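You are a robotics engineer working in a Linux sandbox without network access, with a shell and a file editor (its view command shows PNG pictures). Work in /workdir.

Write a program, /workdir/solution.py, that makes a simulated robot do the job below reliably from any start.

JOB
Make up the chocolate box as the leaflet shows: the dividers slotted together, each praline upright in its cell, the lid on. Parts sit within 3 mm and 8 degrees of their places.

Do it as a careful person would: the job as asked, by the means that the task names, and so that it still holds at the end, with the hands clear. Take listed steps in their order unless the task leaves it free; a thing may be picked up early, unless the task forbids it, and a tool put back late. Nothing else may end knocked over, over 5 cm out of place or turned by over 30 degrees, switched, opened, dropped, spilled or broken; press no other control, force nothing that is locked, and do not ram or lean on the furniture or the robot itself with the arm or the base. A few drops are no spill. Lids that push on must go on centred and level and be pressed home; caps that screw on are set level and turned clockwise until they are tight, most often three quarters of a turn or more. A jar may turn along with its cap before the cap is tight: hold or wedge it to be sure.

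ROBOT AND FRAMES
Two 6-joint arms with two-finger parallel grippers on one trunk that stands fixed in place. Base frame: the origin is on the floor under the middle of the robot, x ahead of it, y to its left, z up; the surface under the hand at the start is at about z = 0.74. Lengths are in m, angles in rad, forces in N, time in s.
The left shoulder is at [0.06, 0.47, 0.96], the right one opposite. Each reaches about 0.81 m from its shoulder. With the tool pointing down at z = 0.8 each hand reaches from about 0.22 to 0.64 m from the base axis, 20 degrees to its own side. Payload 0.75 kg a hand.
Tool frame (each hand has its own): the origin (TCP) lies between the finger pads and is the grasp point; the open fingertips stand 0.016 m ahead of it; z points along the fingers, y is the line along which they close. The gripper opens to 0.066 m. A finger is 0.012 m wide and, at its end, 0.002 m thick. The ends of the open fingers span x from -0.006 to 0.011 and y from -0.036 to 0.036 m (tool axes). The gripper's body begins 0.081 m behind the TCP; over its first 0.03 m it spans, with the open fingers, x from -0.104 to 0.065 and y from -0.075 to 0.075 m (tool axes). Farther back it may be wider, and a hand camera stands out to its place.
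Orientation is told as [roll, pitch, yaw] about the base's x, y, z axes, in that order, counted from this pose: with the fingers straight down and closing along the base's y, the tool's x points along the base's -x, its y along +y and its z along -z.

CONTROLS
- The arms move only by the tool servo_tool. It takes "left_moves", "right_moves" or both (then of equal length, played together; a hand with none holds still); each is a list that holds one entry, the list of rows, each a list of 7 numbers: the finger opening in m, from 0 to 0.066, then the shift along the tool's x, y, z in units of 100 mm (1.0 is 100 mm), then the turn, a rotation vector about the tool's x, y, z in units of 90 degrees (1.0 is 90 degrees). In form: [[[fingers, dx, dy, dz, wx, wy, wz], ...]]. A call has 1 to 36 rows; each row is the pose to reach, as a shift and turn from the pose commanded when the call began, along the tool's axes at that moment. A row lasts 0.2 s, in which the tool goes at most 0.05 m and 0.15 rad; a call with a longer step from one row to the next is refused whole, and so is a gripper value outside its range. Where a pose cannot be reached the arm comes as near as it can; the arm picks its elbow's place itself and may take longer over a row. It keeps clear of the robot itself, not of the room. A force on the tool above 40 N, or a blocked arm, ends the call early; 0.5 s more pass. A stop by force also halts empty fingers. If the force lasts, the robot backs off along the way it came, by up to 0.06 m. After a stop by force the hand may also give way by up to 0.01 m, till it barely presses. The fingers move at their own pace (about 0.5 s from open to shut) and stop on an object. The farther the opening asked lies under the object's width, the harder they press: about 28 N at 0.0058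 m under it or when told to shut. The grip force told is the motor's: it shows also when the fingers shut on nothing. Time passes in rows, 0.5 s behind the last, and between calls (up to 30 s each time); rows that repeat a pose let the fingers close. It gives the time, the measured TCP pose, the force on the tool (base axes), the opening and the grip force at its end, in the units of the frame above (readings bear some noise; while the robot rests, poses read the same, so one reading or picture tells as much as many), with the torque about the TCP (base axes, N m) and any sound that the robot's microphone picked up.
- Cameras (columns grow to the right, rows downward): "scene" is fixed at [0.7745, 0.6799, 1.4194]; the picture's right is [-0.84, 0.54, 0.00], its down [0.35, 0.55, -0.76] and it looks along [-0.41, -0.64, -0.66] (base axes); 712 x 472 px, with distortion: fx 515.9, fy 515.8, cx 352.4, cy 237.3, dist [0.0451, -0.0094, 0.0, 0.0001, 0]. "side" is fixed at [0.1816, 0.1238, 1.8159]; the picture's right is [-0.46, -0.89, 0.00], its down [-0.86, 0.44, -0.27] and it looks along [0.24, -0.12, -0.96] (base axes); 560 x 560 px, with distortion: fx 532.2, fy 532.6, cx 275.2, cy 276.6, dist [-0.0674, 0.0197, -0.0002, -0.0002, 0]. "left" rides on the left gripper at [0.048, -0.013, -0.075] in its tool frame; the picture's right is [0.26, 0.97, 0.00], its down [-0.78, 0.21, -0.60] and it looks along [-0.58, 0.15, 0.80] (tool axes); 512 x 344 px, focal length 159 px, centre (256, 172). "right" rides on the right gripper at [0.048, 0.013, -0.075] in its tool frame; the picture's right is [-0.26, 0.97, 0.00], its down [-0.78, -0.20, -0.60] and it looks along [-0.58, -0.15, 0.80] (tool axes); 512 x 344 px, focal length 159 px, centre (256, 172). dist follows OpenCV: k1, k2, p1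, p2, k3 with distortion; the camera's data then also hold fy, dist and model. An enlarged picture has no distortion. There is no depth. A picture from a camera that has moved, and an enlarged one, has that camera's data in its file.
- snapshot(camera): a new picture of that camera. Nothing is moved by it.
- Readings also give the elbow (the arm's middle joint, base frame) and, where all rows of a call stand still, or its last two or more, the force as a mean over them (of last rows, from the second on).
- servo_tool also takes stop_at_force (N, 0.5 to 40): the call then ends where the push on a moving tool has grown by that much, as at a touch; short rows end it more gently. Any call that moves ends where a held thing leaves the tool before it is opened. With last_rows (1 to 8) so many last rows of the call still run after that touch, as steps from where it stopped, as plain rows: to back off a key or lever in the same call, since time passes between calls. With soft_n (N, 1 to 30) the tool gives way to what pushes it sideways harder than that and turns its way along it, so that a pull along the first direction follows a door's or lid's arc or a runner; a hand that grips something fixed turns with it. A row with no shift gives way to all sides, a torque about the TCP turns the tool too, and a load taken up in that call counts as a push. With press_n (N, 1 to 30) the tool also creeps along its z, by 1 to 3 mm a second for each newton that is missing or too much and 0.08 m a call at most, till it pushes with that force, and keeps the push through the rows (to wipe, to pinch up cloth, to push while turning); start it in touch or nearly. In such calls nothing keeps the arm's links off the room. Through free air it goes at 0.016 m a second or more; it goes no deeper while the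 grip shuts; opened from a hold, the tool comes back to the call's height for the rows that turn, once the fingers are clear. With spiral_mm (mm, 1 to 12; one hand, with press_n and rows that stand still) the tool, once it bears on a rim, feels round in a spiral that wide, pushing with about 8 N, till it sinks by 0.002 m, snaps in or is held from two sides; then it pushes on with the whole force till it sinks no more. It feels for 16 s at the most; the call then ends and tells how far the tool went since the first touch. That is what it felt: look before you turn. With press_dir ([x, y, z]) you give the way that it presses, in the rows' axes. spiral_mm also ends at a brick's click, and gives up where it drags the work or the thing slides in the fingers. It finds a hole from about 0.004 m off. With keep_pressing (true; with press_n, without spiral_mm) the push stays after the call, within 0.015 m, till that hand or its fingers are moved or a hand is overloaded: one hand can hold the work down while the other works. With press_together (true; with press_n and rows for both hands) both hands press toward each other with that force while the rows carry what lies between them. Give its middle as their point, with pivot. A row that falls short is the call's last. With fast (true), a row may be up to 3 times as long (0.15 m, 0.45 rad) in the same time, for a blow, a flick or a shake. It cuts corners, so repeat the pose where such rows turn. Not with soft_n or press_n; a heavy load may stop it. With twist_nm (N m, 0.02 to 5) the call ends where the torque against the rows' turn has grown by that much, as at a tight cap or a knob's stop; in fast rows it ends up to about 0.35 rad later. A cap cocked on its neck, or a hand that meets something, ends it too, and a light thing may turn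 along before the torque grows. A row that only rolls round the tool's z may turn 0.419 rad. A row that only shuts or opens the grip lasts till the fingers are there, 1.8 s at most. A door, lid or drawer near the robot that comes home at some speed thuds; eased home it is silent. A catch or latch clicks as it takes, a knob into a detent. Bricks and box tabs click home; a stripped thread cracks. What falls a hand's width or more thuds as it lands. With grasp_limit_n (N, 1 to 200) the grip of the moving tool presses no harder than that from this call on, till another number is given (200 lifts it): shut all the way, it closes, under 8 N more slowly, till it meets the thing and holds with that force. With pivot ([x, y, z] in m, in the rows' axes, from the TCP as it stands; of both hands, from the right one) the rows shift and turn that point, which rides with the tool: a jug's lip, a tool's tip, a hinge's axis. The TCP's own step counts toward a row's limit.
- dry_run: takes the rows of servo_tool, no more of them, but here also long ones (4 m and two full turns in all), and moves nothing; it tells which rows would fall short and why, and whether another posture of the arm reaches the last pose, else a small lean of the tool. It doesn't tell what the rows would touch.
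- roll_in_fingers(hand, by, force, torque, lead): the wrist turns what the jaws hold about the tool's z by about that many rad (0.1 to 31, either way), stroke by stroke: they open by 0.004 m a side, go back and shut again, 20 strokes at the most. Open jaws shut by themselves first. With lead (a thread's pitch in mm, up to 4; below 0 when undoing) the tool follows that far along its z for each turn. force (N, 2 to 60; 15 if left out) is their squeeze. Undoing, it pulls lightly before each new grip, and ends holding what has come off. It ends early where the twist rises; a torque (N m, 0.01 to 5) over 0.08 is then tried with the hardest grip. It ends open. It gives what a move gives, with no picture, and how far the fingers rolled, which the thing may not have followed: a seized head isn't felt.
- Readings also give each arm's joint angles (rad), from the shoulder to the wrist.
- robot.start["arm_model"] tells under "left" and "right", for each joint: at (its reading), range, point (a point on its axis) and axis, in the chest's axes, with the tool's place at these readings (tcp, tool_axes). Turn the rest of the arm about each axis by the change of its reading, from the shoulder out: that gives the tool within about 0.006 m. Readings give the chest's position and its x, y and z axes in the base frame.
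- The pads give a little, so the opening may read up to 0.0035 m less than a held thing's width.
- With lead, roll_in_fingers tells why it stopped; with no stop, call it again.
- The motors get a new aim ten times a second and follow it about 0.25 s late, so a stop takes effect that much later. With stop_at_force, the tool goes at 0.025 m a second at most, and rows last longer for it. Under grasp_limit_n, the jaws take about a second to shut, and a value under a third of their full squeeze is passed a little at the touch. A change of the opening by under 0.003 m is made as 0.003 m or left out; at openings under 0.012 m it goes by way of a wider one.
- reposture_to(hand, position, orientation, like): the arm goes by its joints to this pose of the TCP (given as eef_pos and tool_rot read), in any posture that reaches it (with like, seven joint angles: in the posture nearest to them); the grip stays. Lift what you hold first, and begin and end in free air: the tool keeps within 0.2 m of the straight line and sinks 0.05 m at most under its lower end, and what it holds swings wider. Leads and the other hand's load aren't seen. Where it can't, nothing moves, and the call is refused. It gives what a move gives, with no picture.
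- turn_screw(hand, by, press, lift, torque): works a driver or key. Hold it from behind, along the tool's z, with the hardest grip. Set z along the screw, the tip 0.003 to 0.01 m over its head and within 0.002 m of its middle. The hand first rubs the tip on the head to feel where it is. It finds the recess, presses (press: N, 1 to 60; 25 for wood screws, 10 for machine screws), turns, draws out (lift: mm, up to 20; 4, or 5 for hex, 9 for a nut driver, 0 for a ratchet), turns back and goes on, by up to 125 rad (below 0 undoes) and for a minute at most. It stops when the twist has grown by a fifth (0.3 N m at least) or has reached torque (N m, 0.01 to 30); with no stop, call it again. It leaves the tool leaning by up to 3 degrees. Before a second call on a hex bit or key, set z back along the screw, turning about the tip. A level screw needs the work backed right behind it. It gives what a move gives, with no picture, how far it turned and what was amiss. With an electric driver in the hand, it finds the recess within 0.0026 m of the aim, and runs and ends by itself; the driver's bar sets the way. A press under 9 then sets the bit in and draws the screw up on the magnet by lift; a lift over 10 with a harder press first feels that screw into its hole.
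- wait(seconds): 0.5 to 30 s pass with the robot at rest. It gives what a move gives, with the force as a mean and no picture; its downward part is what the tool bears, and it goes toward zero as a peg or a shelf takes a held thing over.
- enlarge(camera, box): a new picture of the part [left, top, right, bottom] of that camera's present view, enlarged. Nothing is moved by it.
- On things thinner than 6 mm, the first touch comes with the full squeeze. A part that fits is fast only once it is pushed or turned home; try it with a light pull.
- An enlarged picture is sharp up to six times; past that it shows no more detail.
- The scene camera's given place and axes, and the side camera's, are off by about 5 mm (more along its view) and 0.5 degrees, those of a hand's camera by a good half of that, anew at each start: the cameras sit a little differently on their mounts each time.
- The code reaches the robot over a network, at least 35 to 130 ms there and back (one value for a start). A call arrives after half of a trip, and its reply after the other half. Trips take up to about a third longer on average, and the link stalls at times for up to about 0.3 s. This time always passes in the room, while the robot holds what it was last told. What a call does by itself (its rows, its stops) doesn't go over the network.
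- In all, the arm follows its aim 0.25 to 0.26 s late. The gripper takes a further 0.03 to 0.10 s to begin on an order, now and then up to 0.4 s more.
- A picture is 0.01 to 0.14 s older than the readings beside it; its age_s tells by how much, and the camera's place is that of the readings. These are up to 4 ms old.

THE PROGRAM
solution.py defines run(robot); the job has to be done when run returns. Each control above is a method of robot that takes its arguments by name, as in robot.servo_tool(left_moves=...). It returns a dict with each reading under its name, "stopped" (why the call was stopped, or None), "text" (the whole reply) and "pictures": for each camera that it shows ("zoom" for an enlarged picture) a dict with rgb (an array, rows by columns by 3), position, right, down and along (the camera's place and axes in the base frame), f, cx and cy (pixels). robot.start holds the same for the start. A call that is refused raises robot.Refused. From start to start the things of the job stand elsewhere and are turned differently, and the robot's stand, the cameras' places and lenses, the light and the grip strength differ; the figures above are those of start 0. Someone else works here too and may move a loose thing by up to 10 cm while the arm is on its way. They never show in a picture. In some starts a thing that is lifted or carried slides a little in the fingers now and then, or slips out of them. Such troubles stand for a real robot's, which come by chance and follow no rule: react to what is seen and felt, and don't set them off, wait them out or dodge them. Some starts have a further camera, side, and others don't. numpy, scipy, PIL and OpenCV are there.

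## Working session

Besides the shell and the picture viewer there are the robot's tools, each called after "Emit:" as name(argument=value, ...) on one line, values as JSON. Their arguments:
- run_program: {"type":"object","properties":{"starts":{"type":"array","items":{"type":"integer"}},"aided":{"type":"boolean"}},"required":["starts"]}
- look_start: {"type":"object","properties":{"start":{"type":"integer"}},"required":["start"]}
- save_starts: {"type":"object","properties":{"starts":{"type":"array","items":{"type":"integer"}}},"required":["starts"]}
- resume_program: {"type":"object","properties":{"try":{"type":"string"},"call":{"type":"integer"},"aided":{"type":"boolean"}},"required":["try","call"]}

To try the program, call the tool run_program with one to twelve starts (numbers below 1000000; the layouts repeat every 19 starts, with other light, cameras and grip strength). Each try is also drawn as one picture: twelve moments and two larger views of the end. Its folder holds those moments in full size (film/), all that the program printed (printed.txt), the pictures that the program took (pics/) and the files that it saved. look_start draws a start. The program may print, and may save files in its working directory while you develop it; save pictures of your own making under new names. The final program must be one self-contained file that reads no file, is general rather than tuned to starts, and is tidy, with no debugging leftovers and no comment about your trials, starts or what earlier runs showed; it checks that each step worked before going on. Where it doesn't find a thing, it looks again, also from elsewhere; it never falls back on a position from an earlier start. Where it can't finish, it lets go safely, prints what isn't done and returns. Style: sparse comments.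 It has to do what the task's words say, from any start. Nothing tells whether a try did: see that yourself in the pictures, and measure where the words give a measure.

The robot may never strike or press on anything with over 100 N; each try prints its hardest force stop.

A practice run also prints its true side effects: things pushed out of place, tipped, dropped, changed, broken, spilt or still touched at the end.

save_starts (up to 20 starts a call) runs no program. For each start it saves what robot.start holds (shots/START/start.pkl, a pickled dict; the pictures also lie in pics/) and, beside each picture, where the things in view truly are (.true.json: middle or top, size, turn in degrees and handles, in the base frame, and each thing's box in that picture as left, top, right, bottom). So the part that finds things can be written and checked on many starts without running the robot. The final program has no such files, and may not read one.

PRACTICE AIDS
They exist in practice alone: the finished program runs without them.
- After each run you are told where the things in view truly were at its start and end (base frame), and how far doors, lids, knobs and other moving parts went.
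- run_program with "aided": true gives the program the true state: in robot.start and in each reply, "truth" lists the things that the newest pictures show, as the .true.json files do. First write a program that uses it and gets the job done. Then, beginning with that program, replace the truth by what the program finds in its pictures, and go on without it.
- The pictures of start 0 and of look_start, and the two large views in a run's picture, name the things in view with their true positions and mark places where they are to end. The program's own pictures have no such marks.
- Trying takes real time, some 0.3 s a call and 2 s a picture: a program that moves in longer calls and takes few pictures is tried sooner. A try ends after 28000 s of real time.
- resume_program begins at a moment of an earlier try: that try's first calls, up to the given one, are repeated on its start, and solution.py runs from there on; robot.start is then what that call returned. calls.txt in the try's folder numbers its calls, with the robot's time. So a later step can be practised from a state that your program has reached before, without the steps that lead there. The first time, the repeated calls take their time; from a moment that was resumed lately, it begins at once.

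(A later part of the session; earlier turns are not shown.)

```bash
cd /workdir && ls && wc -l src/* && cat src/75_dividers.py
```

```text
build.py
dev
final_v1.py
final_v2.py
final_v3.py
final_v4.py
pics
runs
shots
solution.py
src
src_v1
src_v10
src_v11
src_v12
src_v13
src_v14
src_v15
src_v16
src_v17
src_v18
src_v2
src_v3
src_v4
src_v5
src_v6
src_v7
src_v8
src_v9
start0
truth.py
v
    95 src/10_geom.py
   213 src/20_vision.py
    94 src/30_shapes.py
   251 src/40_arm.py
   150 src/50_find.py
    89 src/55_pralines_seen.py
   193 src/60_cell.py
   302 src/70_table.py
   285 src/75_dividers.py
   497 src/80_pralines.py
   196 src/85_lid.py
    65 src/90_run.py
  2430 total
# ---------------------------------------------------------------- dividers

LONG_PLACE = flat(0, 0, FLOOR, 0)
SHORT_PLACES = [flat(x * MM, 0, FLOOR, np.pi / 2) for x in (0, 40, -40)]
IN_HOLDER = (1 * MM, 2 * MM, 0.5 * MM, 1.5 * DEG, 0.1 * DEG, 1.5 * DEG)
IN_HAND = (4 * MM, 0.5 * MM, 4 * MM, 0.15 * DEG, 4 * DEG, 0.5 * DEG)
KNOWN_IN_HAND = (0.3 * MM, 0.4 * MM, 0.2 * MM, 0.3 * DEG, 0.2 * DEG, 0.4 * DEG)
IN_BOX = (0.5 * MM, 3 * MM, 3 * MM, 2 * DEG, 1 * DEG, 3 * DEG)
ON_FLOOR = (0.5 * MM, 2 * MM, 0.3 * MM, 1 * DEG, 0.2 * DEG, 2 * DEG)
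ENTRY = RIM - FLOOR


def shifted(pose, lengthwise=(0,), up=(0,), pitches=(0,)):
    return [pose @ moved([0, 0, 0, 0, pitch * DEG, 0]) @ Pose([x * MM, 0, z * MM])
            for pitch in pitches for x in lengthwise for z in up]


def drawn_to_end(view, pose):
    """A short divider's pose, slid lengthwise to where the view shows its nearer end."""
    shifts, end = np.arange(-20, 20, 0.05) * MM, np.sign((pose.inv @ view.pose.p)[0]) * SHORT.length / 2 * MM
    at, beyond = view.project(pose @ [[x, 0, DIVIDER_HEIGHT] for x in (end, end + np.sign(end) * MM)])
    scale = norm(beyond - at)
    edge, found = find_edges(view, at[None], (beyond - at)[None] / scale, GOLD, 14 * scale)
    misses = view.project(pose @ [[end + x, 0, DIVIDER_HEIGHT] for x in shifts]) - edge
    return pose @ Pose([shifts[np.linalg.norm(misses, axis=1).argmin()] * found[0], 0, 0])


class DividerStep:
    """The left hand sets one divider, watched by the right hand's camera."""

    def __init__(self, table, kind, place):
        self.table, self.arm, self.kind, self.place = table, table.left, kind, place
        self.held, self.inside, self.lost_at = None, False, None
        self.strict, self.bias, self.along, self.depth, self.skew = 3, np.zeros(3), kind.along, kind.depth, kind.skew

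    def run(self):
        for _ in range(16):
            try:
                if self.holds():
                    if self.enter():
                        self.seat()
                elif not self.inside:
                    self.fetch()
                elif self.correct():
                    return self.table.packed.append((self.kind, self.place))
            except Stopped:
                self.lost_at = self.arm.pose.p
        raise Trouble("a divider could not be set")

    def grasp(self, pose):
        arm = self.arm
        tool = level(pose, pose.p[2]) @ pinch(self.along, 0, DIVIDER_HEIGHT - self.depth, 0)
        lean = np.clip((arm.stretch(tool) - 0.58) / 0.2, 0, 0.07)
        R = turn(np.cross(tool.p - arm.chain.shoulder, UP) / arm.stretch(tool) * lean)
        return Pose(tool @ [0, 0, TIP], R @ tool.R) @ Pose([0, 0, -TIP])

    def handy(self, pose):
        """The way round in which the hand best reaches it."""
        ways = [way for way in both_ways(pose) if self.arm.can(self.grasp(way) + UP * 0.04, 0.6)]
        if not ways:
            raise Trouble("a divider is out of reach")
        return min(ways, key=lambda way: abs(wrap(way.yaw - self.arm.bearing(way.p))))

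    def pinch(self, pose):
        arm, goal = self.arm, self.grasp(pose)
        arm.opening = 0.016
        arm.line(goal + UP * 0.012, goal, step=0.006)
        arm.trim(goal, (0, 0, TIP), (0.8, 0.8, 1.2), 8)
        x, _, z = goal.R.T @ level(pose, 0).R[:, 0]
        self.held = Pose((arm.pose.inv @ pose).p * [1, 0, 1], turn([0, np.arctan2(-z, x), 0]))
        arm.grip(0, grasp_limit_n=200)
        log('pinched',round(arm.gap*1e3,2),arm.pose.inv@pose)  #DBG
        return self.holds()

    def holds(self):
        return self.arm.opening == 0 and 0.2 * MM < self.arm.gap < 3.5 * MM

    def let_go(self):
        arm = self.arm
        arm.grip(0.014)
        arm.line(arm.pose + UP * 0.016, arm.pose + UP * 0.046, step=0.008)

    def fetch(self):
        table, arm, kind = self.table, self.arm, self.kind
        if self.lost_at is not None or not table.dividers[kind]:
            self.search(arm.chain.shoulder + [0.38, -0.15, 0] if self.lost_at is None else self.lost_at)
        pose = self.handy(table.dividers[kind].pop())
        self.lost_at = pose.p
        arm.opening = 0.036
        table.travel(arm, self.grasp(pose) + UP * 0.05)
        for shifts, sigma, reach in ((range(-21, 22, 7), STANDING, (8, 4, 2, 1)), ((0,), IN_HOLDER, (3, 1.5, 1))):
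            view = table.zoom(arm, corners(kind, pose), (8 + max(shifts)) * MM)
            fit = Fit.best([view], [*kind, *kind.holder], shifted(pose, shifts), [SHINE, GOLD], sigma, reach)
            log('close',view.n,fit.pose,round(fit.share,2),fit.count); keep(view,[(kind,fit.pose)],[fit])  #DBG
            if fit.share < 0.4:
                return
            pose = fit.pose
            arm.line(self.grasp(pose) + UP * 0.02, step=0.01)
        if self.pinch(pose):
            arm.line(arm.pose + UP * 0.012, step=0.006)
        else:
            self.let_go()

    def search(self, near):
        self.arm.opening = WIDE
        for views in self.table.searches(self.arm, np.r_[near[:2], TABLE]):
            self.table.find_dividers(views, self.kind)
            if self.table.dividers[self.kind]:
                return self.table.station()
        raise Trouble("a divider is not found")

    def tool(self, height, askew=0):
        return self.table.box @ (self.place + self.bias) @ flat(0, 0, height, askew * self.skew) @ self.held.inv

    def fit(self, views, guesses, sigma):
        table = self.table
        others = [(BOX, table.box)] + [(kind, table.box @ place) for kind, place in table.packed
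                                       if kind is not self.kind or norm(place.p - self.place.p) > MM]
        fit = Fit.best(views, self.kind, guesses, [SHINE, GOLD], sigma, others=others)
        log('  fit: hand',self.arm.pose.inv@fit.pose,'place',(table.box@self.place).inv@turned_like(fit.pose,table.box@self.place),round(fit.share,2),fit.count,self.arm.force); [keep(v,[(self.kind,fit.pose)],[fit]) for v in views]  #DBG
        return fit

    def measure(self, sigma):
        """Measures the box and the divider in the hand; tells whether both were seen."""
        guess = self.arm.pose @ self.held
        views = self.table.watch([(self.kind, guess)])
        if not views:
            return False
        fit = self.fit_held(views, [guess], sigma)
        if sigma is IN_HAND and fit.share < (0.75 if self.kind is LONG else 0.6):
            lengthwise = (-12, -6, 0, 6, 12) if self.kind is LONG else (0,)
            slid = self.fit_held(views, shifted(guess, lengthwise, (0, -5, 5), (-8, 0, 8)), sigma)
            fit = slid if slid.share > fit.share + 0.05 else fit
        if fit.share > 0.4:
            self.held = self.arm.pose.inv @ fit.pose
        if self.kind is SHORT:
            self.find_slot(views)
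        return True

    def fit_held(self, views, guesses, sigma):
        if self.kind is SHORT:
            sigma = (0.2 * MM, *sigma[1:])
            guesses = [drawn_to_end(views[0], self.fit(views, guesses, sigma).pose)]
        return self.fit(views, guesses, sigma)

    def find_slot(self, views):
        """Shifts the aim toward where the long divider stands."""
        table = self.table
        others = [(BOX, table.box), (SHORT, self.arm.pose @ self.held)] + table.contents(table.box)[1:]
        fit = Fit(views, LONG, table.box @ LONG_PLACE, [SHINE, GOLD], ON_FLOOR, (3, 1.5, 1), others=others)
        slot = table.box.inv @ fit.pose @ [self.place.p[0], 0, DIVIDER_HEIGHT / 2]
        log('  slot',slot*1e3,round(fit.share,2),fit.count); [keep(v,[(LONG,fit.pose)],[fit]) for v in views]  #DBG
        if fit.share > 0.5:
            self.bias = np.clip(slot - self.place.p, -1.2 * MM, 1.2 * MM) * [0.5, 1, 0]

    def choose_way(self):
        """Which way round and askew it enters: within reach, and with its face toward the watching camera."""
        arm, sight, options = self.arm, self.table.right.camera.p - self.table.box @ self.place.p, []
        for self.place, self.skew in product(both_ways(self.place), (self.kind.skew, -self.kind.skew)):
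            if all(arm.can(self.tool(0.04, askew), 0.595) for askew in (0, 1)):
                tool, face_on = self.tool(0), abs(self.tool(0, 1).R[:, 1] @ sight)
                options.append((arm.stretch(tool) - 0.02 * (tool.R[:, 0] @ sight + face_on), self.place, self.skew))
        if not options:
            raise Trouble("the box is out of reach")
        _, self.place, self.skew = min(options, key=lambda option: option[0])

    def aim(self, height, askew, within):
        """Tells whether it got there; it backs off from what it lands on."""
        arm, goal, middle = self.arm, self.tool(height, askew), self.held @ [0, 0, DIVIDER_HEIGHT / 2]
        arm.line(goal, step=0.004)
        if (arm.pose @ middle - goal @ middle)[2] > 4.5 * MM:
            log('  blocked',height,goal.inv@arm.pose,arm.force)  #DBG
            arm.line(arm.pose + UP * 0.004)
            return False
        arm.trim(goal, middle, within)
        return True

    def enter(self):
        """Lowers the divider askew between the walls and turns it straight there; tells whether it got in."""
        table, arm = self.table, self.arm
        low = 0.005 if self.kind is LONG else ENTRY - 0.003
        self.choose_way()
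        table.travel(arm, self.tool(ENTRY + 0.012, 1))
        if not self.measure(IN_HAND):
            table.recover_box()
            return False
        self.inside = True
        hover = partial(self.aim, ENTRY + 0.003, 1, (1.2, 1.2, 1.5))
        return (hover() and self.measure(IN_HAND) and hover()
                and self.aim(low, 1, (0.9, 0.9, 1)) and self.aim(low, 0, (0.8, 0.8, 1.2)))

    def height(self):
        return ((self.table.box @ self.place).inv @ self.arm.pose @ self.held).p[2]

    def seat(self):
        """Lowers it to the floor, a short one through the slots, and lets go; if it lands on something, lifts it out."""
        arm = self.arm
        above = 0.0015 if self.kind is LONG else 0.0125
        for _ in range(4):
            arm.line(self.tool(above + 0.001), step=0.004)
            if self.height() > above + 0.006:
                log('  ON TOP',self.height(),arm.force)  #DBG
                return arm.line(arm.pose + UP * 0.025, step=0.005)
            self.measure(KNOWN_IN_HAND)
            if self.aim(above, 0, (0.6, 0.6, 1.2)) and self.kind is SHORT:
                arm.line(self.tool(0.006), step=0.003)
                log('  mouth',(self.table.box @ self.place).inv @ arm.pose @ self.held,arm.force)  #DBG
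                # Pressing on from higher up, where the slots have not met, would topple the long divider.
                if self.height() < 0.009:
                    arm.trim(self.tool(0.005), self.held.p, (1.2, 1.2, 1.8), 6)
                if self.height() < 0.008:
                    arm.line(self.tool(0.001), step=0.003)
            log('  seat',_,(self.table.box @ self.place).inv @ arm.pose @ self.held,arm.force,round(arm.gap*1e3,2))  #DBG
            if not self.holds() or self.height() < 0.0075:
                break
        return self.let_go() if not self.holds() or self.height() < 0.016 else arm.line(arm.pose + UP * 0.025, step=0.005)

    def outlooks(self):
        box = self.table.box
        above, aside = self.grasp(self.handy(box @ self.place)) + UP * 0.046, box.R[:, 0] * 0.055 * (self.kind is SHORT)
        return sorted([above + aside, above + -aside], key=self.arm.stretch) + [above]

    def inspect(self):
        """Where the divider stands, from its place; None if it shows neither from close by nor from farther off."""
        table = self.table
        for poses in (self.outlooks, lambda: [table.viewpoint(self.arm, table.box.p, 0.2, side) for side in (0.4, -0.4, 0)]):
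            views = table.overlook(poses, [(self.kind, self.place)])
            place = table.box @ self.place
            turned = [place @ flat(0, 0, 0, angle * DEG) for angle in (-13, -6, 6, 13) if self.kind is SHORT]
            fit = self.fit(views, shifted(place, up=(0, 5, 10)) + turned, IN_BOX)
            if fit.share > 0.5:
                return place.inv @ fit.pose
        return None

    def correct(self):
        """Tells whether the divider sits in its place; if it is off, sets it anew."""
        miss = self.inspect()
        if miss is None:
            raise Trouble("a divider is not seen standing in the box")
        aside = max(abs((miss @ [x, 0, 0.01])[1]) for x in (-0.04, 0.04))
        log(' CHECK',self.kind.length,miss,round(aside*1e3,1))  #DBG
        centred = self.kind is SHORT or aside < 1.4 * MM and (abs((miss @ [0, 0, 0.01])[1]) < 0.8 * MM or self.strict <= 0)
        down = miss.p[2] < (1.5 if self.kind is SHORT else 2) * MM
        if centred and down and aside < 2.5 * MM and miss.tilt < 6 * DEG:
            return True
        self.strict -= 1
        if self.kind is SHORT and not down and self.strict % 2 == 0:
            DividerStep(self.table, LONG, LONG_PLACE).square(-20 * MM, 13 * MM, 0.03)
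            return False
        pose = self.handy(self.table.box @ self.place @ miss)
        self.place = turned_like(self.place, self.table.box.inv @ pose)
        self.table.travel(self.arm, self.grasp(pose) + UP * 0.03)
        if self.pinch(pose):
            self.seat()
        else:
            self.let_go()
        return False

    def square(self, along, depth, opening):
        """Closes the fingers on the divider where it ought to stand, unless they land on the dividers' tops."""
        arm, self.along, self.depth = self.arm, along, depth
        goal = self.grasp(self.handy(self.table.box @ self.place))
        above = goal + UP * (depth + 4.5 * MM)
        arm.opening = opening
        self.table.travel(arm, goal + UP * 0.03)
        arm.line(above, step=0.005)
        arm.trim(above, (0, 0, TIP), (0.8, 0.6, 1), 10)
        arm.line(goal, step=0.005)
        log('  descent',along*1e3,goal.inv@arm.pose,arm.force)  #DBG
        if arm.pose.p[2] - goal.p[2] < depth - 1.5 * MM:
            arm.trim(goal, (0, 0, TIP), (0.8, 0.6, 1), 10)
            arm.grip(0, grasp_limit_n=200)
            log('  squared',self.kind.length,arm.gap,goal.inv@arm.pose,arm.force)  #DBG
            arm.grip(0.0122)
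        arm.line(arm.pose + UP * 0.016, arm.pose + UP * 0.046, step=0.008)

    def straighten(self):
        """Squares a short divider again that has turned during packing; there is little room between the pralines."""
        for along in (12, 13.5, 12):
            miss = self.inspect()
            log(' SQUARE',miss,true_miss(self.table,0,self.place))  #DBG
            if miss is None or abs(miss.yaw) < 4 * DEG:
                return
            self.square(along * MM, 4.5 * MM, 0.0122)
```

```bash
cd /workdir && cat dev/q2.py; cat dev/x27.py; python3 dev/q2.py 061 2>&1 | tail -100
```

```text
import re,glob,sys,numpy as np
np.set_printoptions(precision=1,suppress=True,linewidth=200)
fl=lambda s:[float(x) for x in s.replace(',',' ').split()]
W=lambda l:np.array(fl(re.match(r"  watch \d+ <\[([^\]]*)\]",l)[1]))
S={};D={}
for f in sorted(glob.glob(f'runs/{sys.argv[1]}_start*/log.txt')):
    L=open(f).read().splitlines(); print(f.split('/')[1],'nudges',sum('NUDGE' in l for l in L)); prev=None
    for i,l in enumerate(L):
        if l.startswith('TRY'):
            al=l.split()[1]; d=[x for x in L[i:] if x.startswith('  descent')][0]; j=i+L[i:].index(d)
            z=fl(re.search(r"<\[([^\]]*)\]",d)[1]); sq=any(x.startswith('  squared') for x in L[j:j+3])
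            b=[W(x) for x in L[:i] if x.startswith('  watch')][-2:]; a=[W(x) for x in L[i:] if x.startswith('  watch')][:2]
            mv=np.linalg.norm((a[1]-b[1])[:2]); S.setdefault(al,[]).append((sq,mv,z[2]))
            print('  ',al,l.split()[2],'descent',z,'SQ' if sq else 'blocked','moved %.1f'%mv,[x.strip()[:40] for x in L[j:j+3] if 'trim' in x or 'squared' in x])
        if l.startswith('TRIAL'):
            c=np.array([fl(re.match(r" CELL \d \d+ \d+ \[[^\]]*\] \[([^\]]*)\]",x)[1])[:2] for x in L[i:] if x.startswith(' CELL')][:8])
            if prev is not None: D.setdefault(l.split()[1],[]).extend(np.linalg.norm(c-prev,axis=1)); print('     pralines shifted',np.linalg.norm(c-prev,axis=1))
            prev=c
for al,v in S.items():
    v=np.array(v); print(al,len(v),'gripped',v[:,0].sum(),'box moved',np.percentile(v[:,1],[50,90,100]),'pralines',np.percentile(D[al],[50,90,100]))

_steps=steps
def steps(table):
    S=_steps(table); shorts=[s[1].__self__ for s in S[5:8]]; sweets=S[2][1].__self__
    def trial():
        table.station()
        log('TRIAL none'); sweets.off_centre(1)
        for along in (12,13.5,10):
            for k,short in enumerate(shorts):
                m=short.inspect(); log('TRY',along,k,m)
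                short.square(along*MM,4.5*MM,0.0122)
            log('TRIAL',along); sweets.off_centre(1)
    return S[:9]+[('trial',trial)]+S[9:]
   13.5 2 descent [-0.7, 0.1, 0.8] SQ moved 0.1 ['trim 0 True [-0.4  0.5  0.8  0.1] [-0.4 ', 'squared 77 0.001 <[-0.7 -0.   1.2] [-0.1']
     pralines shifted [0.7 0.6 0.6 0.7 1.2 0.5 1.9 0.1]
   10 0 descent [-0.2, -0.5, -0.6] SQ moved 0.2 ['trim 0 True [ 0.3  0.4 -0.6  0.3] [ 0.3 ', 'squared 77 0.001 <[-0.1 -0.6 -0.1] [ 0. ']
   10 1 descent [-1.1, -1.0, 0.4] SQ moved 0.1 ['trim 4 True [-0.2  0.3 -0.2 -0. ] [-0.2 ', 'squared 77 0.001 <[-1.5  0.8 -2.9] [-0.4']
   10 2 descent [-0.8, -0.1, 0.7] SQ moved 0.1 ['trim 1 True [-0.1  0.3  0.6  0.3] [-0.2 ', 'squared 77 0.001 <[-0.6  0.1  0.5] [-0.1']
     pralines shifted [0.  0.2 0.3 0.1 0.6 0.1 0.2 0.1]
061_start304 nudges 2
   12 0 descent [0.7, 1.8, 1.4] SQ moved 0.4 ['trim 4 True [-0.5  0.6 -0.2 -0.5] [-1.2 ', 'squared 77 0.001 <[ 0.2 -0.3  0.1] [-0.5']
   12 1 descent [-0.5, 1.0, 0.5] SQ moved 0.1 ['trim 6 True [ 0.3 -0.2  0.7 -0.3] [-1.1 ', 'squared 77 0.001 <[-0.2  0.4  0.3] [ 0.6']
   12 2 descent [0.9, 0.2, 1.0] SQ moved 0.0 ['trim 4 True [-0.3 -0.1  0.4 -0. ] [-1.2 ', 'squared 77 0.001 <[-0.2  0.1  0.4] [ 0.4']
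     pralines shifted [0.1 0.7 0.2 0.1 0.3 0.  0.1 0.2]
   13.5 0 descent [0.2, -0.1, -1.2] SQ moved 0.4 ['trim 1 True [ 0.4  0.2 -0.1  0.1] [ 0.  ', 'squared 77 0.001 <[0.4 0.3 0. ] [-0.1  0']
   13.5 1 descent [-0.8, -0.2, -0.1] SQ moved 0.2 ['trim 0 True [-0.6 -0.5 -0.1 -0.2] [-0.6 ', 'squared 77 0.001 <[-1.  -0.   0.4] [ 0.2']
   13.5 2 descent [1.8, 1.3, 1.6] SQ moved 0.0 ['trim 6 True [ 0.3  0.6  0.2 -0.3] [-1.  ', 'squared 77 0.001 <[1.3 0.3 0.2] [ 0.3  0']
     pralines shifted [0.1 1.1 0.2 0.1 0.2 0.1 0.2 0.1]
   10 0 descent [-2.3, -2.1, -4.2] blocked moved 0.1 []
   10 1 descent [-1.2, -1.0, -4.2] blocked moved 0.2 []
   10 2 descent [-1.5, -0.0, -3.8] blocked moved 0.0 []
     pralines shifted [0.1 0.1 0.5 0.  0.1 0.1 0.  0.1]
061_start305 nudges 0
   12 0 descent [0.4, 0.6, -1.3] SQ moved 0.1 ['trim 2 True [-0.6 -0.4  0.   0.1] [-0.6 ', 'squared 77 0.001 <[-1.  -0.7 -0. ] [ 0.5']
   12 1 descent [0.4, 1.1, 0.3] SQ moved 0.2 ['trim 4 True [-0.7 -0.4  0.3 -0.4] [-0.7 ', 'squared 77 0.001 <[-0.4 -0.1  0.2] [ 0.1']
   12 2 descent [-0.1, -1.0, 0.4] SQ moved 0.1 ['trim 0 True [-0.8  0.5  0.4 -0. ] [-0.8 ', 'squared 77 0.001 <[-0.2 -0.8  0.7] [-0.3']
     pralines shifted [1.5 0.7 0.6 0.1 0.2 0.  0.2 0.1]
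   13.5 0 descent [0.6, -0.1, -0.7] SQ moved 0.1 ['trim 0 True [ 0.3  0.5 -0.7 -0.1] [ 0.3 ', 'squared 77 0.001 <[ 0.8  0.1 -0.2] [ 0.2']
   13.5 1 descent [0.9, 1.9, 0.6] SQ moved 0.6 ['trim 1 True [ 0.5  0.1  0.1 -0.2] [ 0.5 ', 'squared 77 0.001 <[-0.1  0.4  1. ] [ 0.2']
   13.5 2 descent [1.4, -0.2, 0.1] SQ moved 0.4 ['trim 5 True [ 0.1  0.6 -0.1 -0.2] [ 0.1 ', 'squared 77 0.001 <[-0.1 -0.4 -0.6] [ 0. ']
     pralines shifted [0.4 0.5 0.4 0.5 0.4 0.3 0.6 0.4]
   10 0 descent [0.1, -1.6, -1.2] SQ moved 0.0 ['trim 3 True [0.4 0.4 0.5 0.3] [-1.3  0.4', 'squared 77 0.001 <[-0.1 -0.7  0.3] [-0.1']
   10 1 descent [0.1, -1.0, 0.3] SQ moved 0.1 ['trim 7 True [ 0.   0.1 -1.1 -0.1] [-1.7 ', 'squared 77 0.001 <[ 0.1 -0.  -0.8] [ 0.1']
   10 2 descent [0.7, -1.8, -0.5] SQ moved 0.1 ['trim 5 True [-0.7 -0.3 -0.3  0.3] [-1.1 ', 'squared 77 0.001 <[-0.7 -0.3 -0.3] [-0.5']
     pralines shifted [0.4 0.2 0.1 0.1 0.1 0.1 0.1 0.1]
061_start306 nudges 1
   12 0 descent [0.1, -0.2, 0.3] SQ moved 0.5 ['trim 0 True [-0.2  0.2  0.3 -0.1] [-0.2 ', 'squared 77 0.001 <[0.1 0.1 0.6] [-0.1 -0']
   12 1 descent [0.5, 0.6, 0.4] SQ moved 0.4 ['trim 0 True [0.8 0.1 0.4 0.2] [0.8 0.1 0', 'squared 77 0.001 <[ 0.1 -0.2  0.9] [ 0.1']
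   12 2 descent [0.3, -0.2, 1.2] SQ moved 0.1 ['trim 7 True [ 0.7  0.5 -0.6  0. ] [-1.2 ', 'squared 77 0.001 <[ 0.6  0.2 -0.7] [-0.3']
     pralines shifted [0.3 1.2 1.2 0.1 0.  0.1 0.2 0.1]
   13.5 0 descent [0.0, -0.3, -0.7] SQ moved 0.0 ['trim 0 True [-0.3  0.1 -0.7  0.1] [-0.3 ', 'squared 77 0.001 <[0.6 0.7 1.6] [-0.1  0']
   13.5 1 descent [-0.4, -0.5, -0.1] SQ moved 0.1 ['trim 0 True [-0.6 -0.2 -0.1 -0.1] [-0.6 ', 'squared 77 0.001 <[-0.4 -0.1  0.7] [-0. ']
   13.5 2 descent [-0.2, -1.4, -2.6] SQ moved 0.9 ['trim 10 False [-2.5  0.3 -2.2  0. ] [-2.', 'squared 77 0.001 <[-0.9 -2.5 -2. ] [-0.7']
     pralines shifted [0.4 1.3 1.3 0.5 0.9 0.  0.2 0.1]
   10 0 descent [0.3, -0.8, 0.9] SQ moved 0.2 ['trim 1 True [ 0.8  0.4  0.9 -0.1] [-0.6 ', 'squared 77 0.001 <[0.2 0.5 0.5] [-0.1  0']
   10 1 descent [-1.2, -0.2, 0.2] SQ moved 0.0 ['trim 3 True [-0.2  0.6  0.1 -0.2] [-0.7 ', 'squared 77 0.001 <[ 1.1  0.1 -0.3] [-0.4']
   10 2 descent [-1.7, 1.4, -3.5] blocked moved 0.7 []
     pralines shifted [0.5 0.3 1.  0.2 0.9 0.  0.2 0.1]
061_start307 nudges 3
   12 0 descent [-1.4, 0.1, -4.5] blocked moved 0.4 []
   12 1 descent [-0.7, -0.5, 1.1] SQ moved 1.7 ['trim 2 True [-0.5  0.5 -0.7  0.1] [-0.5 ', 'squared 77 0.001 <[-1.   1.7 -2.6] [-0.7']
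   12 2 descent [-0.5, -1.1, -0.5] SQ moved 1.7 ['trim 4 True [-0.6 -0.2  0.5 -0. ] [-0.6 ', 'squared 77 0.001 <[-0.4  1.   0. ] [ 0. ']
     pralines shifted [1.8 1.4 0.7 1.5 1.4 1.1 1.1 1.8]
   13.5 0 descent [-0.1, 1.3, -3.6] blocked moved 0.3 []
   13.5 1 descent [0.6, -0.9, 2.0] SQ moved 0.1 ['trim 3 True [ 0.7  0.2  0.  -0.1] [-1.5 ', 'squared 77 0.001 <[-0.1 -0.4  0.1] [ 0.9']
   13.5 2 descent [0.3, 0.6, -0.1] SQ moved 0.7 ['trim 1 True [-0.3 -0.3  0.2  0.3] [-0.4 ', 'squared 77 0.001 <[0.8 0.7 0. ] [-0.3  0']
     pralines shifted [0.2 0.2 0.3 0.2 0.3 0.4 0.5 0.5]
   10 0 descent [-2.4, 0.0, -5.0] blocked moved 0.1 []
   10 1 descent [-1.9, 1.0, -4.6] blocked moved 0.3 []
   10 2 descent [-1.5, 0.4, -4.8] blocked moved 0.1 []
     pralines shifted [0.5 0.1 0.9 0.1 0.1 0.1 0.1 0.1]
061_start308 nudges 5
   12 0 descent [0.4, 0.1, -0.0] SQ moved 0.2 ['trim 0 True [-0.  -0.5 -0.  -0.1] [-0.  ', 'squared 77 0.001 <[0.5 0.1 0.4] [-0.3  0']
   12 1 descent [0.1, 1.3, -1.1] SQ moved 0.4 ['trim 3 True [-0.5 -0.5  0.8 -0.1] [-1.3 ', 'squared 77 0.001 <[-0.1  0.3  0.7] [-0. ']
   12 2 descent [-0.4, -0.9, -0.0] SQ moved 0.2 ['trim 2 True [-0.3  0.6 -0.4  0. ] [-0.3 ', 'squared 77 0.001 <[-0.8  0.2 -0.6] [ 0.1']
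     pralines shifted [0.1 0.1 0.6 0.1 0.1 1.9 1.6 0.1]
   13.5 0 descent [-0.5, 1.3, -3.4] blocked moved 0.2 []
   13.5 1 descent [-0.8, 0.7, -1.7] SQ moved 0.8 ['trim 1 True [-0.3  0.5 -0.5 -0.3] [-1.1 ', 'squared 77 0.001 <[-0.4 -0.6 -0.4] [-0. ']
   13.5 2 descent [0.6, 0.3, 0.5] SQ moved 0.0 ['trim 1 True [-0.7 -0.4  0.4 -0. ] [-0.7 ', 'squared 77 0.001 <[0.  0.7 0.3] [ 0. -0.']
     pralines shifted [0.3 0.2 0.  0.2 0.7 1.4 2.1 0.1]
   10 0 descent [-1.3, 1.8, -5.6] blocked moved 2.7 []
   10 1 descent [-2.4, 0.8, -4.5] blocked moved 0.2 []
   10 2 descent [-0.7, 0.6, -5.2] blocked moved 1.6 []
     pralines shifted [0.2 0.2 0.6 0.1 0.4 0.1 1.1 0.1]
061_start309 nudges 0
   12 0 descent [-0.1, 0.4, 1.6] SQ moved 0.2 ['trim 6 True [ 0.5 -0.4 -0.  -0. ] [-0.9 ', 'squared 77 0.001 <[-0.3  0.8  0.7] [-0.3']
   12 1 descent [-1.2, 0.3, -4.0] blocked moved 0.7 []
   12 2 descent [-0.1, -1.2, 0.8] SQ moved 0.4 ['trim 1 True [-0.1  0.   0.9  0. ] [-1.1 ', 'squared 77 0.001 <[-0.2 -0.2  0.8] [-0.2']
     pralines shifted [0.  1.  0.2 0.1 0.1 0.  0.1 0.1]
   13.5 0 descent [0.0, -0.9, -0.1] SQ moved 1.7 ['trim 0 True [-0.8  0.5 -0.1 -0.1] [-0.8 ', 'squared 77 0.001 <[ 0.7 -0.9  0.6] [-0.1']
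   13.5 1 descent [0.6, 0.2, -0.4] SQ moved 0.0 ['trim 0 True [ 0.5  0.4 -0.4  0.1] [ 0.5 ', 'squared 77 0.001 <[0.6 0.4 0.5] [ 0.2 -0']
   13.5 2 descent [-1.2, -1.5, -3.1] blocked moved 0.9 []
     pralines shifted [0.8 1.3 1.1 0.8 0.8 0.8 0.8 0.8]
   10 0 descent [-2.4, -0.6, -4.5] blocked moved 0.2 []
   10 1 descent [-2.9, -2.0, -4.2] blocked moved 1.6 []
   10 2 descent [-0.8, 0.0, -4.3] blocked moved 0.1 []
     pralines shifted [0.1 0.2 0.1 0.1 0.3 0.1 0.  0.1]
061_start310 nudges 2
   12 0 descent [0.2, 2.1, -4.4] blocked moved 0.2 []
   12 1 descent [-2.3, 1.1, -1.0] SQ moved 0.2 ['trim 9 True [-0.8  0.5  0.3 -0.2] [-1.8 ', 'squared 77 0.001 <[-0.8  0.   0.1] [-0.1']
   12 2 descent [-0.5, -0.6, -1.1] SQ moved 0.4 ['trim 3 True [-0.1  0.5  0.3  0. ] [-0.1 ', 'squared 77 0.001 <[-0.7  0.1  0.2] [0.1 ']
     pralines shifted [0.3 0.5 0.8 0.2 1.1 0.3 1.5 0.2]
   13.5 0 descent [1.2, -1.0, 2.3] SQ moved 0.2 ['trim 6 True [-0.2 -0.  -0.7 -0. ] [-2.9 ', 'squared 77 0.001 <[-0.2  0.3 -0.6] [ 0.1']
   13.5 1 descent [-0.2, -0.2, -0.9] SQ moved 0.2 ['trim 0 True [ 0.1  0.2 -0.9  0.3] [ 0.1 ', 'squared 77 0.001 <[-0.8 -0.  -1.1] [-0. ']
   13.5 2 descent [-0.4, 1.0, 0.5] SQ moved 0.8 ['trim 1 True [ 0.1 -0.1 -0.2  0.3] [-1.1 ', 'squared 77 0.001 <[-0.2  0.7 -0.4] [0.3 ']
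     pralines shifted [0.2 0.1 0.  0.  0.8 0.5 4.2 0.2]
   10 0 descent [-0.8, 1.0, -4.1] blocked moved 0.1 []
   10 1 descent [-1.9, 1.4, -3.7] blocked moved 0.1 []
   10 2 descent [-2.2, 0.8, -3.7] blocked moved 0.4 []
     pralines shifted [0.3 0.1 0.2 0.  0.6 0.  0.1 0.1]
12 30 gripped 26.0 box moved [0.2 0.8 2.5] pralines [0.3 1.5 2.8]
13.5 30 gripped 27.0 box moved [0.2 1.  2.8] pralines [0.4 1.2 4.2]
10 30 gripped 10.0 box moved [0.1 0.9 2.7] pralines [0.1 0.5 1.1]
```

```bash
cd /workdir && cat src/90_run.py src/40_arm.py; cat dev/chk.py; cat build.py
```

```text
# ---------------------------------------------------------------- the job

def steps(table):
    sweets, shorts = PralineWork(table), [DividerStep(table, SHORT, place) for place in SHORT_PLACES]

    def set_out():
        table.set_out()
        table.box = turned_like(table.box, flat(0, 0, 0, -np.pi / 2))
        table.station()

    def pralines():
        for colour, place in sweets.unfilled():
            sweets.pack(colour, place)

    def squaring():
        table.station()
        for tolerance in np.array([2.1, 2.1, 2.1, 2.4, 2.7, 3]) * MM:
            for short in shorts:
                short.straighten()
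            misses = sweets.off_centre(tolerance)
            if not misses:
                return
            for miss in misses:
                with suppress(Stopped):
                    sweets.nudge(*miss)
        raise Trouble("a praline could not be centred")

    return [("finding the box", table.calibrate),
            ("finding the parts", table.take_stock),
            ("finding the pralines", sweets.take_stock),
            ("bringing the box within reach", set_out),
            ("the long divider", DividerStep(table, LONG, LONG_PLACE).run),
            *[(f"short divider {k + 1}", short.run) for k, short in enumerate(shorts)],
            ("the pralines", pralines),
            ("checking the filling", squaring),
            ("the lid", LidStep(table).run)]


def persist(step):
    for _ in range(2):
        try:
            return step()
        except Stopped:
            continue
    return step()


def run(robot):
    table = Table(robot)
    left_to_do = steps(table)
    try:
        while left_to_do:
            table.tag=left_to_do[0][0]; log('STEP',table.tag,table.left.reply['t'])  #DBG
            persist(left_to_do[0][1])
            left_to_do.pop(0)
        print("The chocolate box is made up.")
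    except Exception as trouble:
        import traceback; log(traceback.format_exc())  #DBG
        print(f"Giving up: {trouble}. Not done: {', '.join(name for name, _ in left_to_do)}.")
    for arm in table.arms:
        try:
            persist(partial(table.let_go, arm))
        except (Trouble, robot.Refused) as trouble:
            print(f"The {arm.side} hand is not clear: {trouble}.")
    dump(table)  #DBG
# ---------------------------------------------------------------- arms

JOINTS = [0, 1, 3, 4, 5, 6]
WIDE = 0.066
WRIST = np.array([0, 0, -0.2])
BASE_FRONT, BASE_TOP, POST, TRUNK = 0.19, 0.855, 0.13, 0.14


class Chain:
    """Kinematics of one arm."""

    def __init__(self, start, side):
        model = start["arm_model"][side]
        chest = Pose(start["chest position"], Rotation.from_matrix(np.array(start["chest axes"]).T).as_matrix())
        self.rest, self.limits = np.array(model["at"])[JOINTS], np.array(model["range"])[JOINTS]
        self.points = chest @ np.array(model["point"])[JOINTS]
        axes = np.array(model["axis"])[JOINTS] @ chest.R.T
        self.axes = axes / np.linalg.norm(axes, axis=1, keepdims=True)
        self.tool = chest @ Pose(model["tcp"], Rotation.from_matrix(np.array(model["tool_axes"]).T).as_matrix())
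        self.shoulder = self.points[1]

    def frames(self, q):
        frames = [Pose()]
        for axis, point, angle in zip(self.axes, self.points, q - self.rest):
            R = turn(axis * angle)
            frames.append(frames[-1] @ Pose(point - R @ point, R))
        return frames

    def pose(self, q):
        return self.frames(q)[-1] @ self.tool

    def joints(self, goal, seed=None):
        if seed is None:
            swing, way = heading(goal @ WRIST - self.shoulder), self.axes[0, 2]
            q = np.array([way * swing, 0.5, 1.3, 0, 1.3, wrap(way * (swing + np.pi / 2 - heading(goal.R[:, 1])))])
        else:
            q = np.array(seed)
        for _ in range(40):
            frames = self.frames(q)
            pose = frames[-1] @ self.tool
            miss = np.r_[goal.p - pose.p, turn_of(goal.R @ pose.R.T)]
            if np.abs(miss).max() < 1e-6:
                if seed is None:
                    q[5] = wrap(q[5])
                return q
            axes = np.array([f.R @ axis for f, axis in zip(frames, self.axes)])
            points = np.array([f @ point for f, point in zip(frames, self.points)])
            slopes = np.c_[np.cross(axes, pose.p - points), axes].T
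            change = np.linalg.solve(slopes.T @ slopes + 1e-6 * np.eye(6), slopes.T @ miss)
            q += change * min(1, 0.4 / np.abs(change).max())
        return None


class Arm:
    """Moves by true poses: offsets hold the calibration; the aim leads each joint by its sag and friction."""

    def __init__(self, robot, side):
        self.robot, self.side, self.chain = robot, side, Chain(robot.start, side)
        self.outward = np.sign(self.chain.shoulder[1])
        self.offsets, self.way, self.learned = np.zeros(6), np.zeros(6), np.zeros((2, 6))
        self.opening = WIDE
        self.read(robot.start)
        self.lens = View(robot.start["pictures"][side])
        self.balance = colour_balance(self.lens.rgb)
        self.given_mount = self.mount = self.chain.pose(self.q).inv @ self.lens.pose
        self.anchor()

    def read(self, reply):
        R = Rotation.from_euler("xyz", reply[self.side + "_tool_rot"]).as_matrix() @ pointing_down(0)
        self.q = np.array(reply[self.side + "_joint angles"])[JOINTS]
        exact = self.chain.joints(Pose(reply[self.side + "_eef_pos"], R), self.q)
        self.q = self.q if exact is None else exact
        self.gap = reply[self.side + "_finger_gap"]
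        self.force = np.array(reply[self.side + "_wrist_force"])
        self.reply = reply

    @property
    def pose(self):
        return self.chain.pose(self.q + self.offsets)

    @property
    def camera(self):
        return self.pose @ self.mount

    def lead(self, q, way):
        out = norm((self.chain.pose(q) @ WRIST - self.chain.shoulder)[:2]) - 0.4
        sag = np.array([0, -0.8 - 3.3 * out, -0.48, 0, 0, 0])
        friction = np.array([0.1, 0.75 + 1.5 * out, 0.32, 0.2, 0.27, 0.22])
        return (sag + way * friction) * DEG + ((1 - way) * self.learned[0] + (1 + way) * self.learned[1]) / 2

    def bearing(self, point):
        return heading(point - self.chain.shoulder)

    def stretch(self, pose):
        return norm(pose @ WRIST - self.chain.shoulder)

    def can(self, pose, most=0.58):
        """Whether the pose is within easy reach, clear of the robot's body and of the wrist's singular posture."""
        hand = pose @ HAND_POINTS
        at_body = (np.hypot(*(hand - self.chain.shoulder).T[:2]) < POST) | (np.hypot(*hand.T[:2]) < TRUNK)
        if self.stretch(pose) > most or (at_body | (hand[:, 0] < BASE_FRONT) & (hand[:, 2] < BASE_TOP)).any():
            return False
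        q = self.chain.joints(pose)
        if q is None or q[4] <= 0.15:
            return False
        to_limits = ((q - self.offsets)[:, None] - self.chain.limits) * [1, -1]
        return bool((to_limits.min(1) > [0.12, 0.04, 0.12, 0.12, 0.12, 0.12]).all())

    def hulls(self):
        pose, frames = self.pose, self.chain.frames(self.q + self.offsets)
        cube = np.array(cuboid(*[(-0.045, 0.045)] * 3))
        forearm = np.vstack([frames[3] @ self.chain.points[2] + cube, pose @ WRIST + cube])
        return [pose @ hull for hull in finger_hulls(self.gap) + HAND_HULLS] + [forearm]

    def play(self, aims, **options):
        """Plays joint aims as rows; tells whether they ran to their end."""
        for first in range(0, len(aims), 36):
            origin, rows = self.chain.pose(self.aim).inv, []
            for self.aim in aims[first:first + 36]:
                step = (origin @ self.chain.pose(self.aim)).vector
                rows.append([float(v) for v in (self.opening, *step[:3] * 10, *step[3:] * 2 / np.pi)])
            self.read(self.robot.servo_tool(**{self.side + "_moves": [rows]}, **options))
            shortfall = max(map(float, re.findall(r"short by ([\d.]+) m", self.reply["text"])), default=0)
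            if 'out of reach' in self.reply['text']: log('SHORTFALL',[l for l in self.reply['text'].splitlines() if 'reach' in l])  #DBG
            if self.reply["stopped"] or shortfall > 2.5 * MM:
                log('STOP',self.side,self.reply["stopped"],self.force,self.reply['t'],self.pose)  #DBG
                return False
        return True

    def send(self, aims, **options):
        if not self.play(aims, **options):
            reason = (self.reply["stopped"] or f"{self.side} hand: out of reach").split(";")[0]
            print(f"Backing off: {reason}.")
            self.back_off()
            raise Stopped(reason)

    def anchor(self):
        """Rows count from a command that cannot be read; this sets it outright."""
        self.aim = self.q + self.lead(self.q, self.way)
        pose = self.chain.pose(self.aim)
        angles = Rotation.from_matrix(pose.R @ pointing_down(0)).as_euler("xyz")
        before=self.q  #DBG
        with suppress(self.robot.Refused):
            self.read(self.robot.reposture_to(hand=self.side, position=pose.p.tolist(), orientation=angles.tolist(),
                                              like=list(self.reply[self.side + "_joint angles"])))
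        log('anchor',self.side,((self.q-before)/DEG).round(1),(self.learned/DEG).round(1).tolist(),self.reply['stopped'])  #DBG

    def back_off(self):
        start = self.aim = self.q
        end = self.chain.joints(self.chain.pose(start) + UP * 0.04, start)
        self.play([start + (end - start) * k / 6 for k in range(1, 7)] if end is not None else [start])
        self.way = np.sign(self.q - start) * (np.abs(self.q - start) > 0.3 * DEG)
        self.anchor()

    def learn(self, before):
        lag = self.aim - self.q - self.lead(self.q, self.way)
        for row, way in zip(self.learned, (-1, 1)):
            row += 0.3 * np.clip(lag, -0.6 * DEG, 0.6 * DEG) * (self.way == way) * ((self.q - before) * way > 0.25 * DEG)

    def follow(self, path, **options):
        """Leads the joints along these true angles."""
        aims, aim, at, before = [], self.aim, self.q.copy(), self.q
        for q in path:
            q = q - self.offsets
            go = np.abs(q - at) > 0.1 * DEG
            self.way, at = np.where(go, np.sign(q - at), self.way), np.where(go, q, at)
            last, aim = aim, np.where(go, q + self.lead(q, self.way), aim)
            count = self.rows_between(last, aim, 0.048, 0.145)
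            aims += [last + (aim - last) * k / count for k in range(1, count + 1)]
        self.send(aims, **options)
        self.learn(before)

    def rows_between(self, a, b, shift, angle):
        for count in range(1, 200):
            poses = [self.chain.pose(a + (b - a) * k / count) for k in range(count + 1)]
            steps = np.array([(p.inv @ q).vector for p, q in zip(poses, poses[1:])])
            if (np.linalg.norm(steps.reshape(-1, 2, 3), axis=-1) <= [shift, angle]).all():
                break
        return count

    def line(self, *goals, step=0.02, **options):
        path, q, at = [], self.q + self.offsets, self.pose
        for goal in goals:
            spin = turn_of(goal.R @ at.R.T)
            count = int(max(norm(goal.p - at.p) / step, norm(spin) / min(0.12, 12 * step))) + 1
            for k in np.arange(1, count + 1) / count:
                q = self.chain.joints(Pose(at.p + (goal.p - at.p) * k, turn(spin * k) @ at.R), q)
                if q is None:
                    raise Trouble("a place is out of reach")
                path.append(q)
            at = goal
        self.follow(path, **options)

    def slopes(self, point):
        """How each joint moves a point of the tool outward, sideways and up, and how it turns the tool about z."""
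        frames = self.chain.frames(self.q + self.offsets)
        axes = np.array([f.R @ axis for f, axis in zip(frames, self.chain.axes)])
        pivots = np.array([f @ pivot for f, pivot in zip(frames, self.chain.points)])
        R = about_z(self.bearing(self.pose.p))
        return np.c_[np.cross(axes, self.pose @ point - pivots) @ R, axes[:, 2]].T, R

    def trim(self, goal, point=(0, 0, 0), within=(0.6, 0.6, 1.2), tries=16):
        """Brings a point of the tool within so many mm (outward, sideways, up) of its goal.

        The joints stick and slip by about a millimetre, so it tries repeatedly and with as few as will do."""
        within, extra = np.r_[np.array(within) * MM, 0.7 * DEG], np.zeros(6)
        trail=[]  #DBG
        for attempt in range(tries + 1):
            slopes, R = self.slopes(point)
            miss = np.r_[(goal @ point - self.pose @ point) @ R, turn_of(goal.R @ self.pose.R.T)[2]]
            trail.append(miss[:3]*1e3)  #DBG
            good = (np.abs(miss) < within * max(1, 2 * attempt / tries)).all()
            if good or attempt == tries or norm(miss[:3]) > 0.02:
                log('     trim',attempt,good,(miss/[MM,MM,MM,DEG]).round(1),np.min(trail,0).round(1),np.max(trail,0).round(1))  #DBG
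                return good
            joints = np.array([4 if abs(slopes[0, 4]) > 0.11 else 2, 0, 1, 5])
            change, active = np.zeros(6), np.zeros(4, bool)
            for _ in range(3):
                active |= np.abs(miss - slopes @ change) > 0.9 * within
                change[joints[active]] = np.linalg.lstsq(slopes[active][:, joints[active]], miss[active], rcond=0.02)[0]
            change *= min(1, 1.5 * DEG / np.abs(change).max())
            before, self.way = self.q, np.sign(change)
            extra *= np.sign(extra) == self.way
            self.send([self.q + 0.8 * change + extra + self.lead(self.q, self.way)])
            self.learn(before)
            stuck = (self.q - before) * self.way < 0.35 * np.abs(change)
            extra = stuck * np.clip(extra + self.way * np.array([0.07, 0.14, 0.1, 0, 0.13, 0.15]) * DEG, -DEG, DEG)

    def swing(self, goal, step=0.035, **options):
        a, b = self.q + self.offsets, self.chain.joints(goal)
        if b is None:
            raise Trouble("a place is out of reach")
        count = self.rows_between(a, b, step, 4 * step)
        self.follow([a + (b - a) * k / count for k in range(1, count + 1)], **options)

    def carry(self, goal):
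        """Across at the greater of the two heights."""
        height = max(self.pose.p[2], goal.p[2])
        self.line(self.pose + UP * (height - self.pose.p[2]))
        self.swing(goal + UP * (height - goal.p[2]), step=0.025)
        self.line(goal)

    def grip(self, opening, **options):
        self.opening = opening
        self.send([self.aim], **options)

    def relax(self, opening, **options):
        """Moves the fingers with the joints aimed at the middle of their friction, where they creep least."""
        self.opening, self.way = opening, np.zeros(6)
        self.send([self.q + self.lead(self.q, self.way)], **options)

# usage: chk.py file ; lines: start | box x y yaw | 8 pralines x y (order red gold blue white blue white gold red)
import sys,re,glob,numpy as np
np.set_printoptions(precision=1,suppress=True,linewidth=200)
C='RGBWBWGR'; ALL=[]
for l in open(sys.argv[1]):
    v=[float(x) for x in l.replace('|',' ').split()]
    if not v: continue
    s,bx,by,yaw=v[:4]; P=np.array(v[4:]).reshape(-1,2); a=np.radians(yaw)
    if np.sin(a)<0: a+=np.pi
    R=np.array([[np.cos(a),-np.sin(a)],[np.sin(a),np.cos(a)]]); L=(P-[bx,by])@R
    cells=np.array([(60-40*k,side*20) for side in (-1,1) for k in range(4)])
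    idx=[np.linalg.norm(L-c,axis=1).argmin() for c in cells]; E=L[idx]-cells
    ok=''.join(C[i] for i in idx)=='RGBWBWGR'
    rot=(E[:,1]*cells[:,0]-E[:,0]*cells[:,1]).sum()/(cells**2).sum(); rot=np.clip(rot,-.0087,.0087); E2=E-rot*np.c_[-cells[:,1],cells[:,0]]
    print(int(s),'order',ok,'r',np.linalg.norm(E2,axis=1),'mean(base)',E2.mean(0)@R.T,'sd',E2.std(0))
    ALL.append(E2@R.T)
A=np.array(ALL); print('base: mean',A.mean((0,1)),'sd',A.std((0,1)).round(2).tolist(),'within-run sd',(A-A.mean(1,keepdims=True)).std((0,1)).round(2).tolist(),'run-mean sd',A.mean(1).std(0).round(2).tolist())
"""build.py [dev|final] [extra files]: joins src/*.py into solution.py; #DBG lines are for development only."""
import sys,glob
mode=sys.argv[1]; fs=sorted(glob.glob('/workdir/src/*.py'))
txt=[open(f).read() for f in fs]
if mode=='final':
    out=''.join(l for l in ''.join(txt).splitlines(True) if '#DBG' not in l).rstrip()+'\n'
else:
    out=txt[0]+open('/workdir/dev/hdr.py').read()+''.join(txt[1:])+''.join(open(f).read() for f in sys.argv[2:])
open('/workdir/solution.py','w').write(out); compile(out,'s','exec'); print(len(out.splitlines()),'lines')
```

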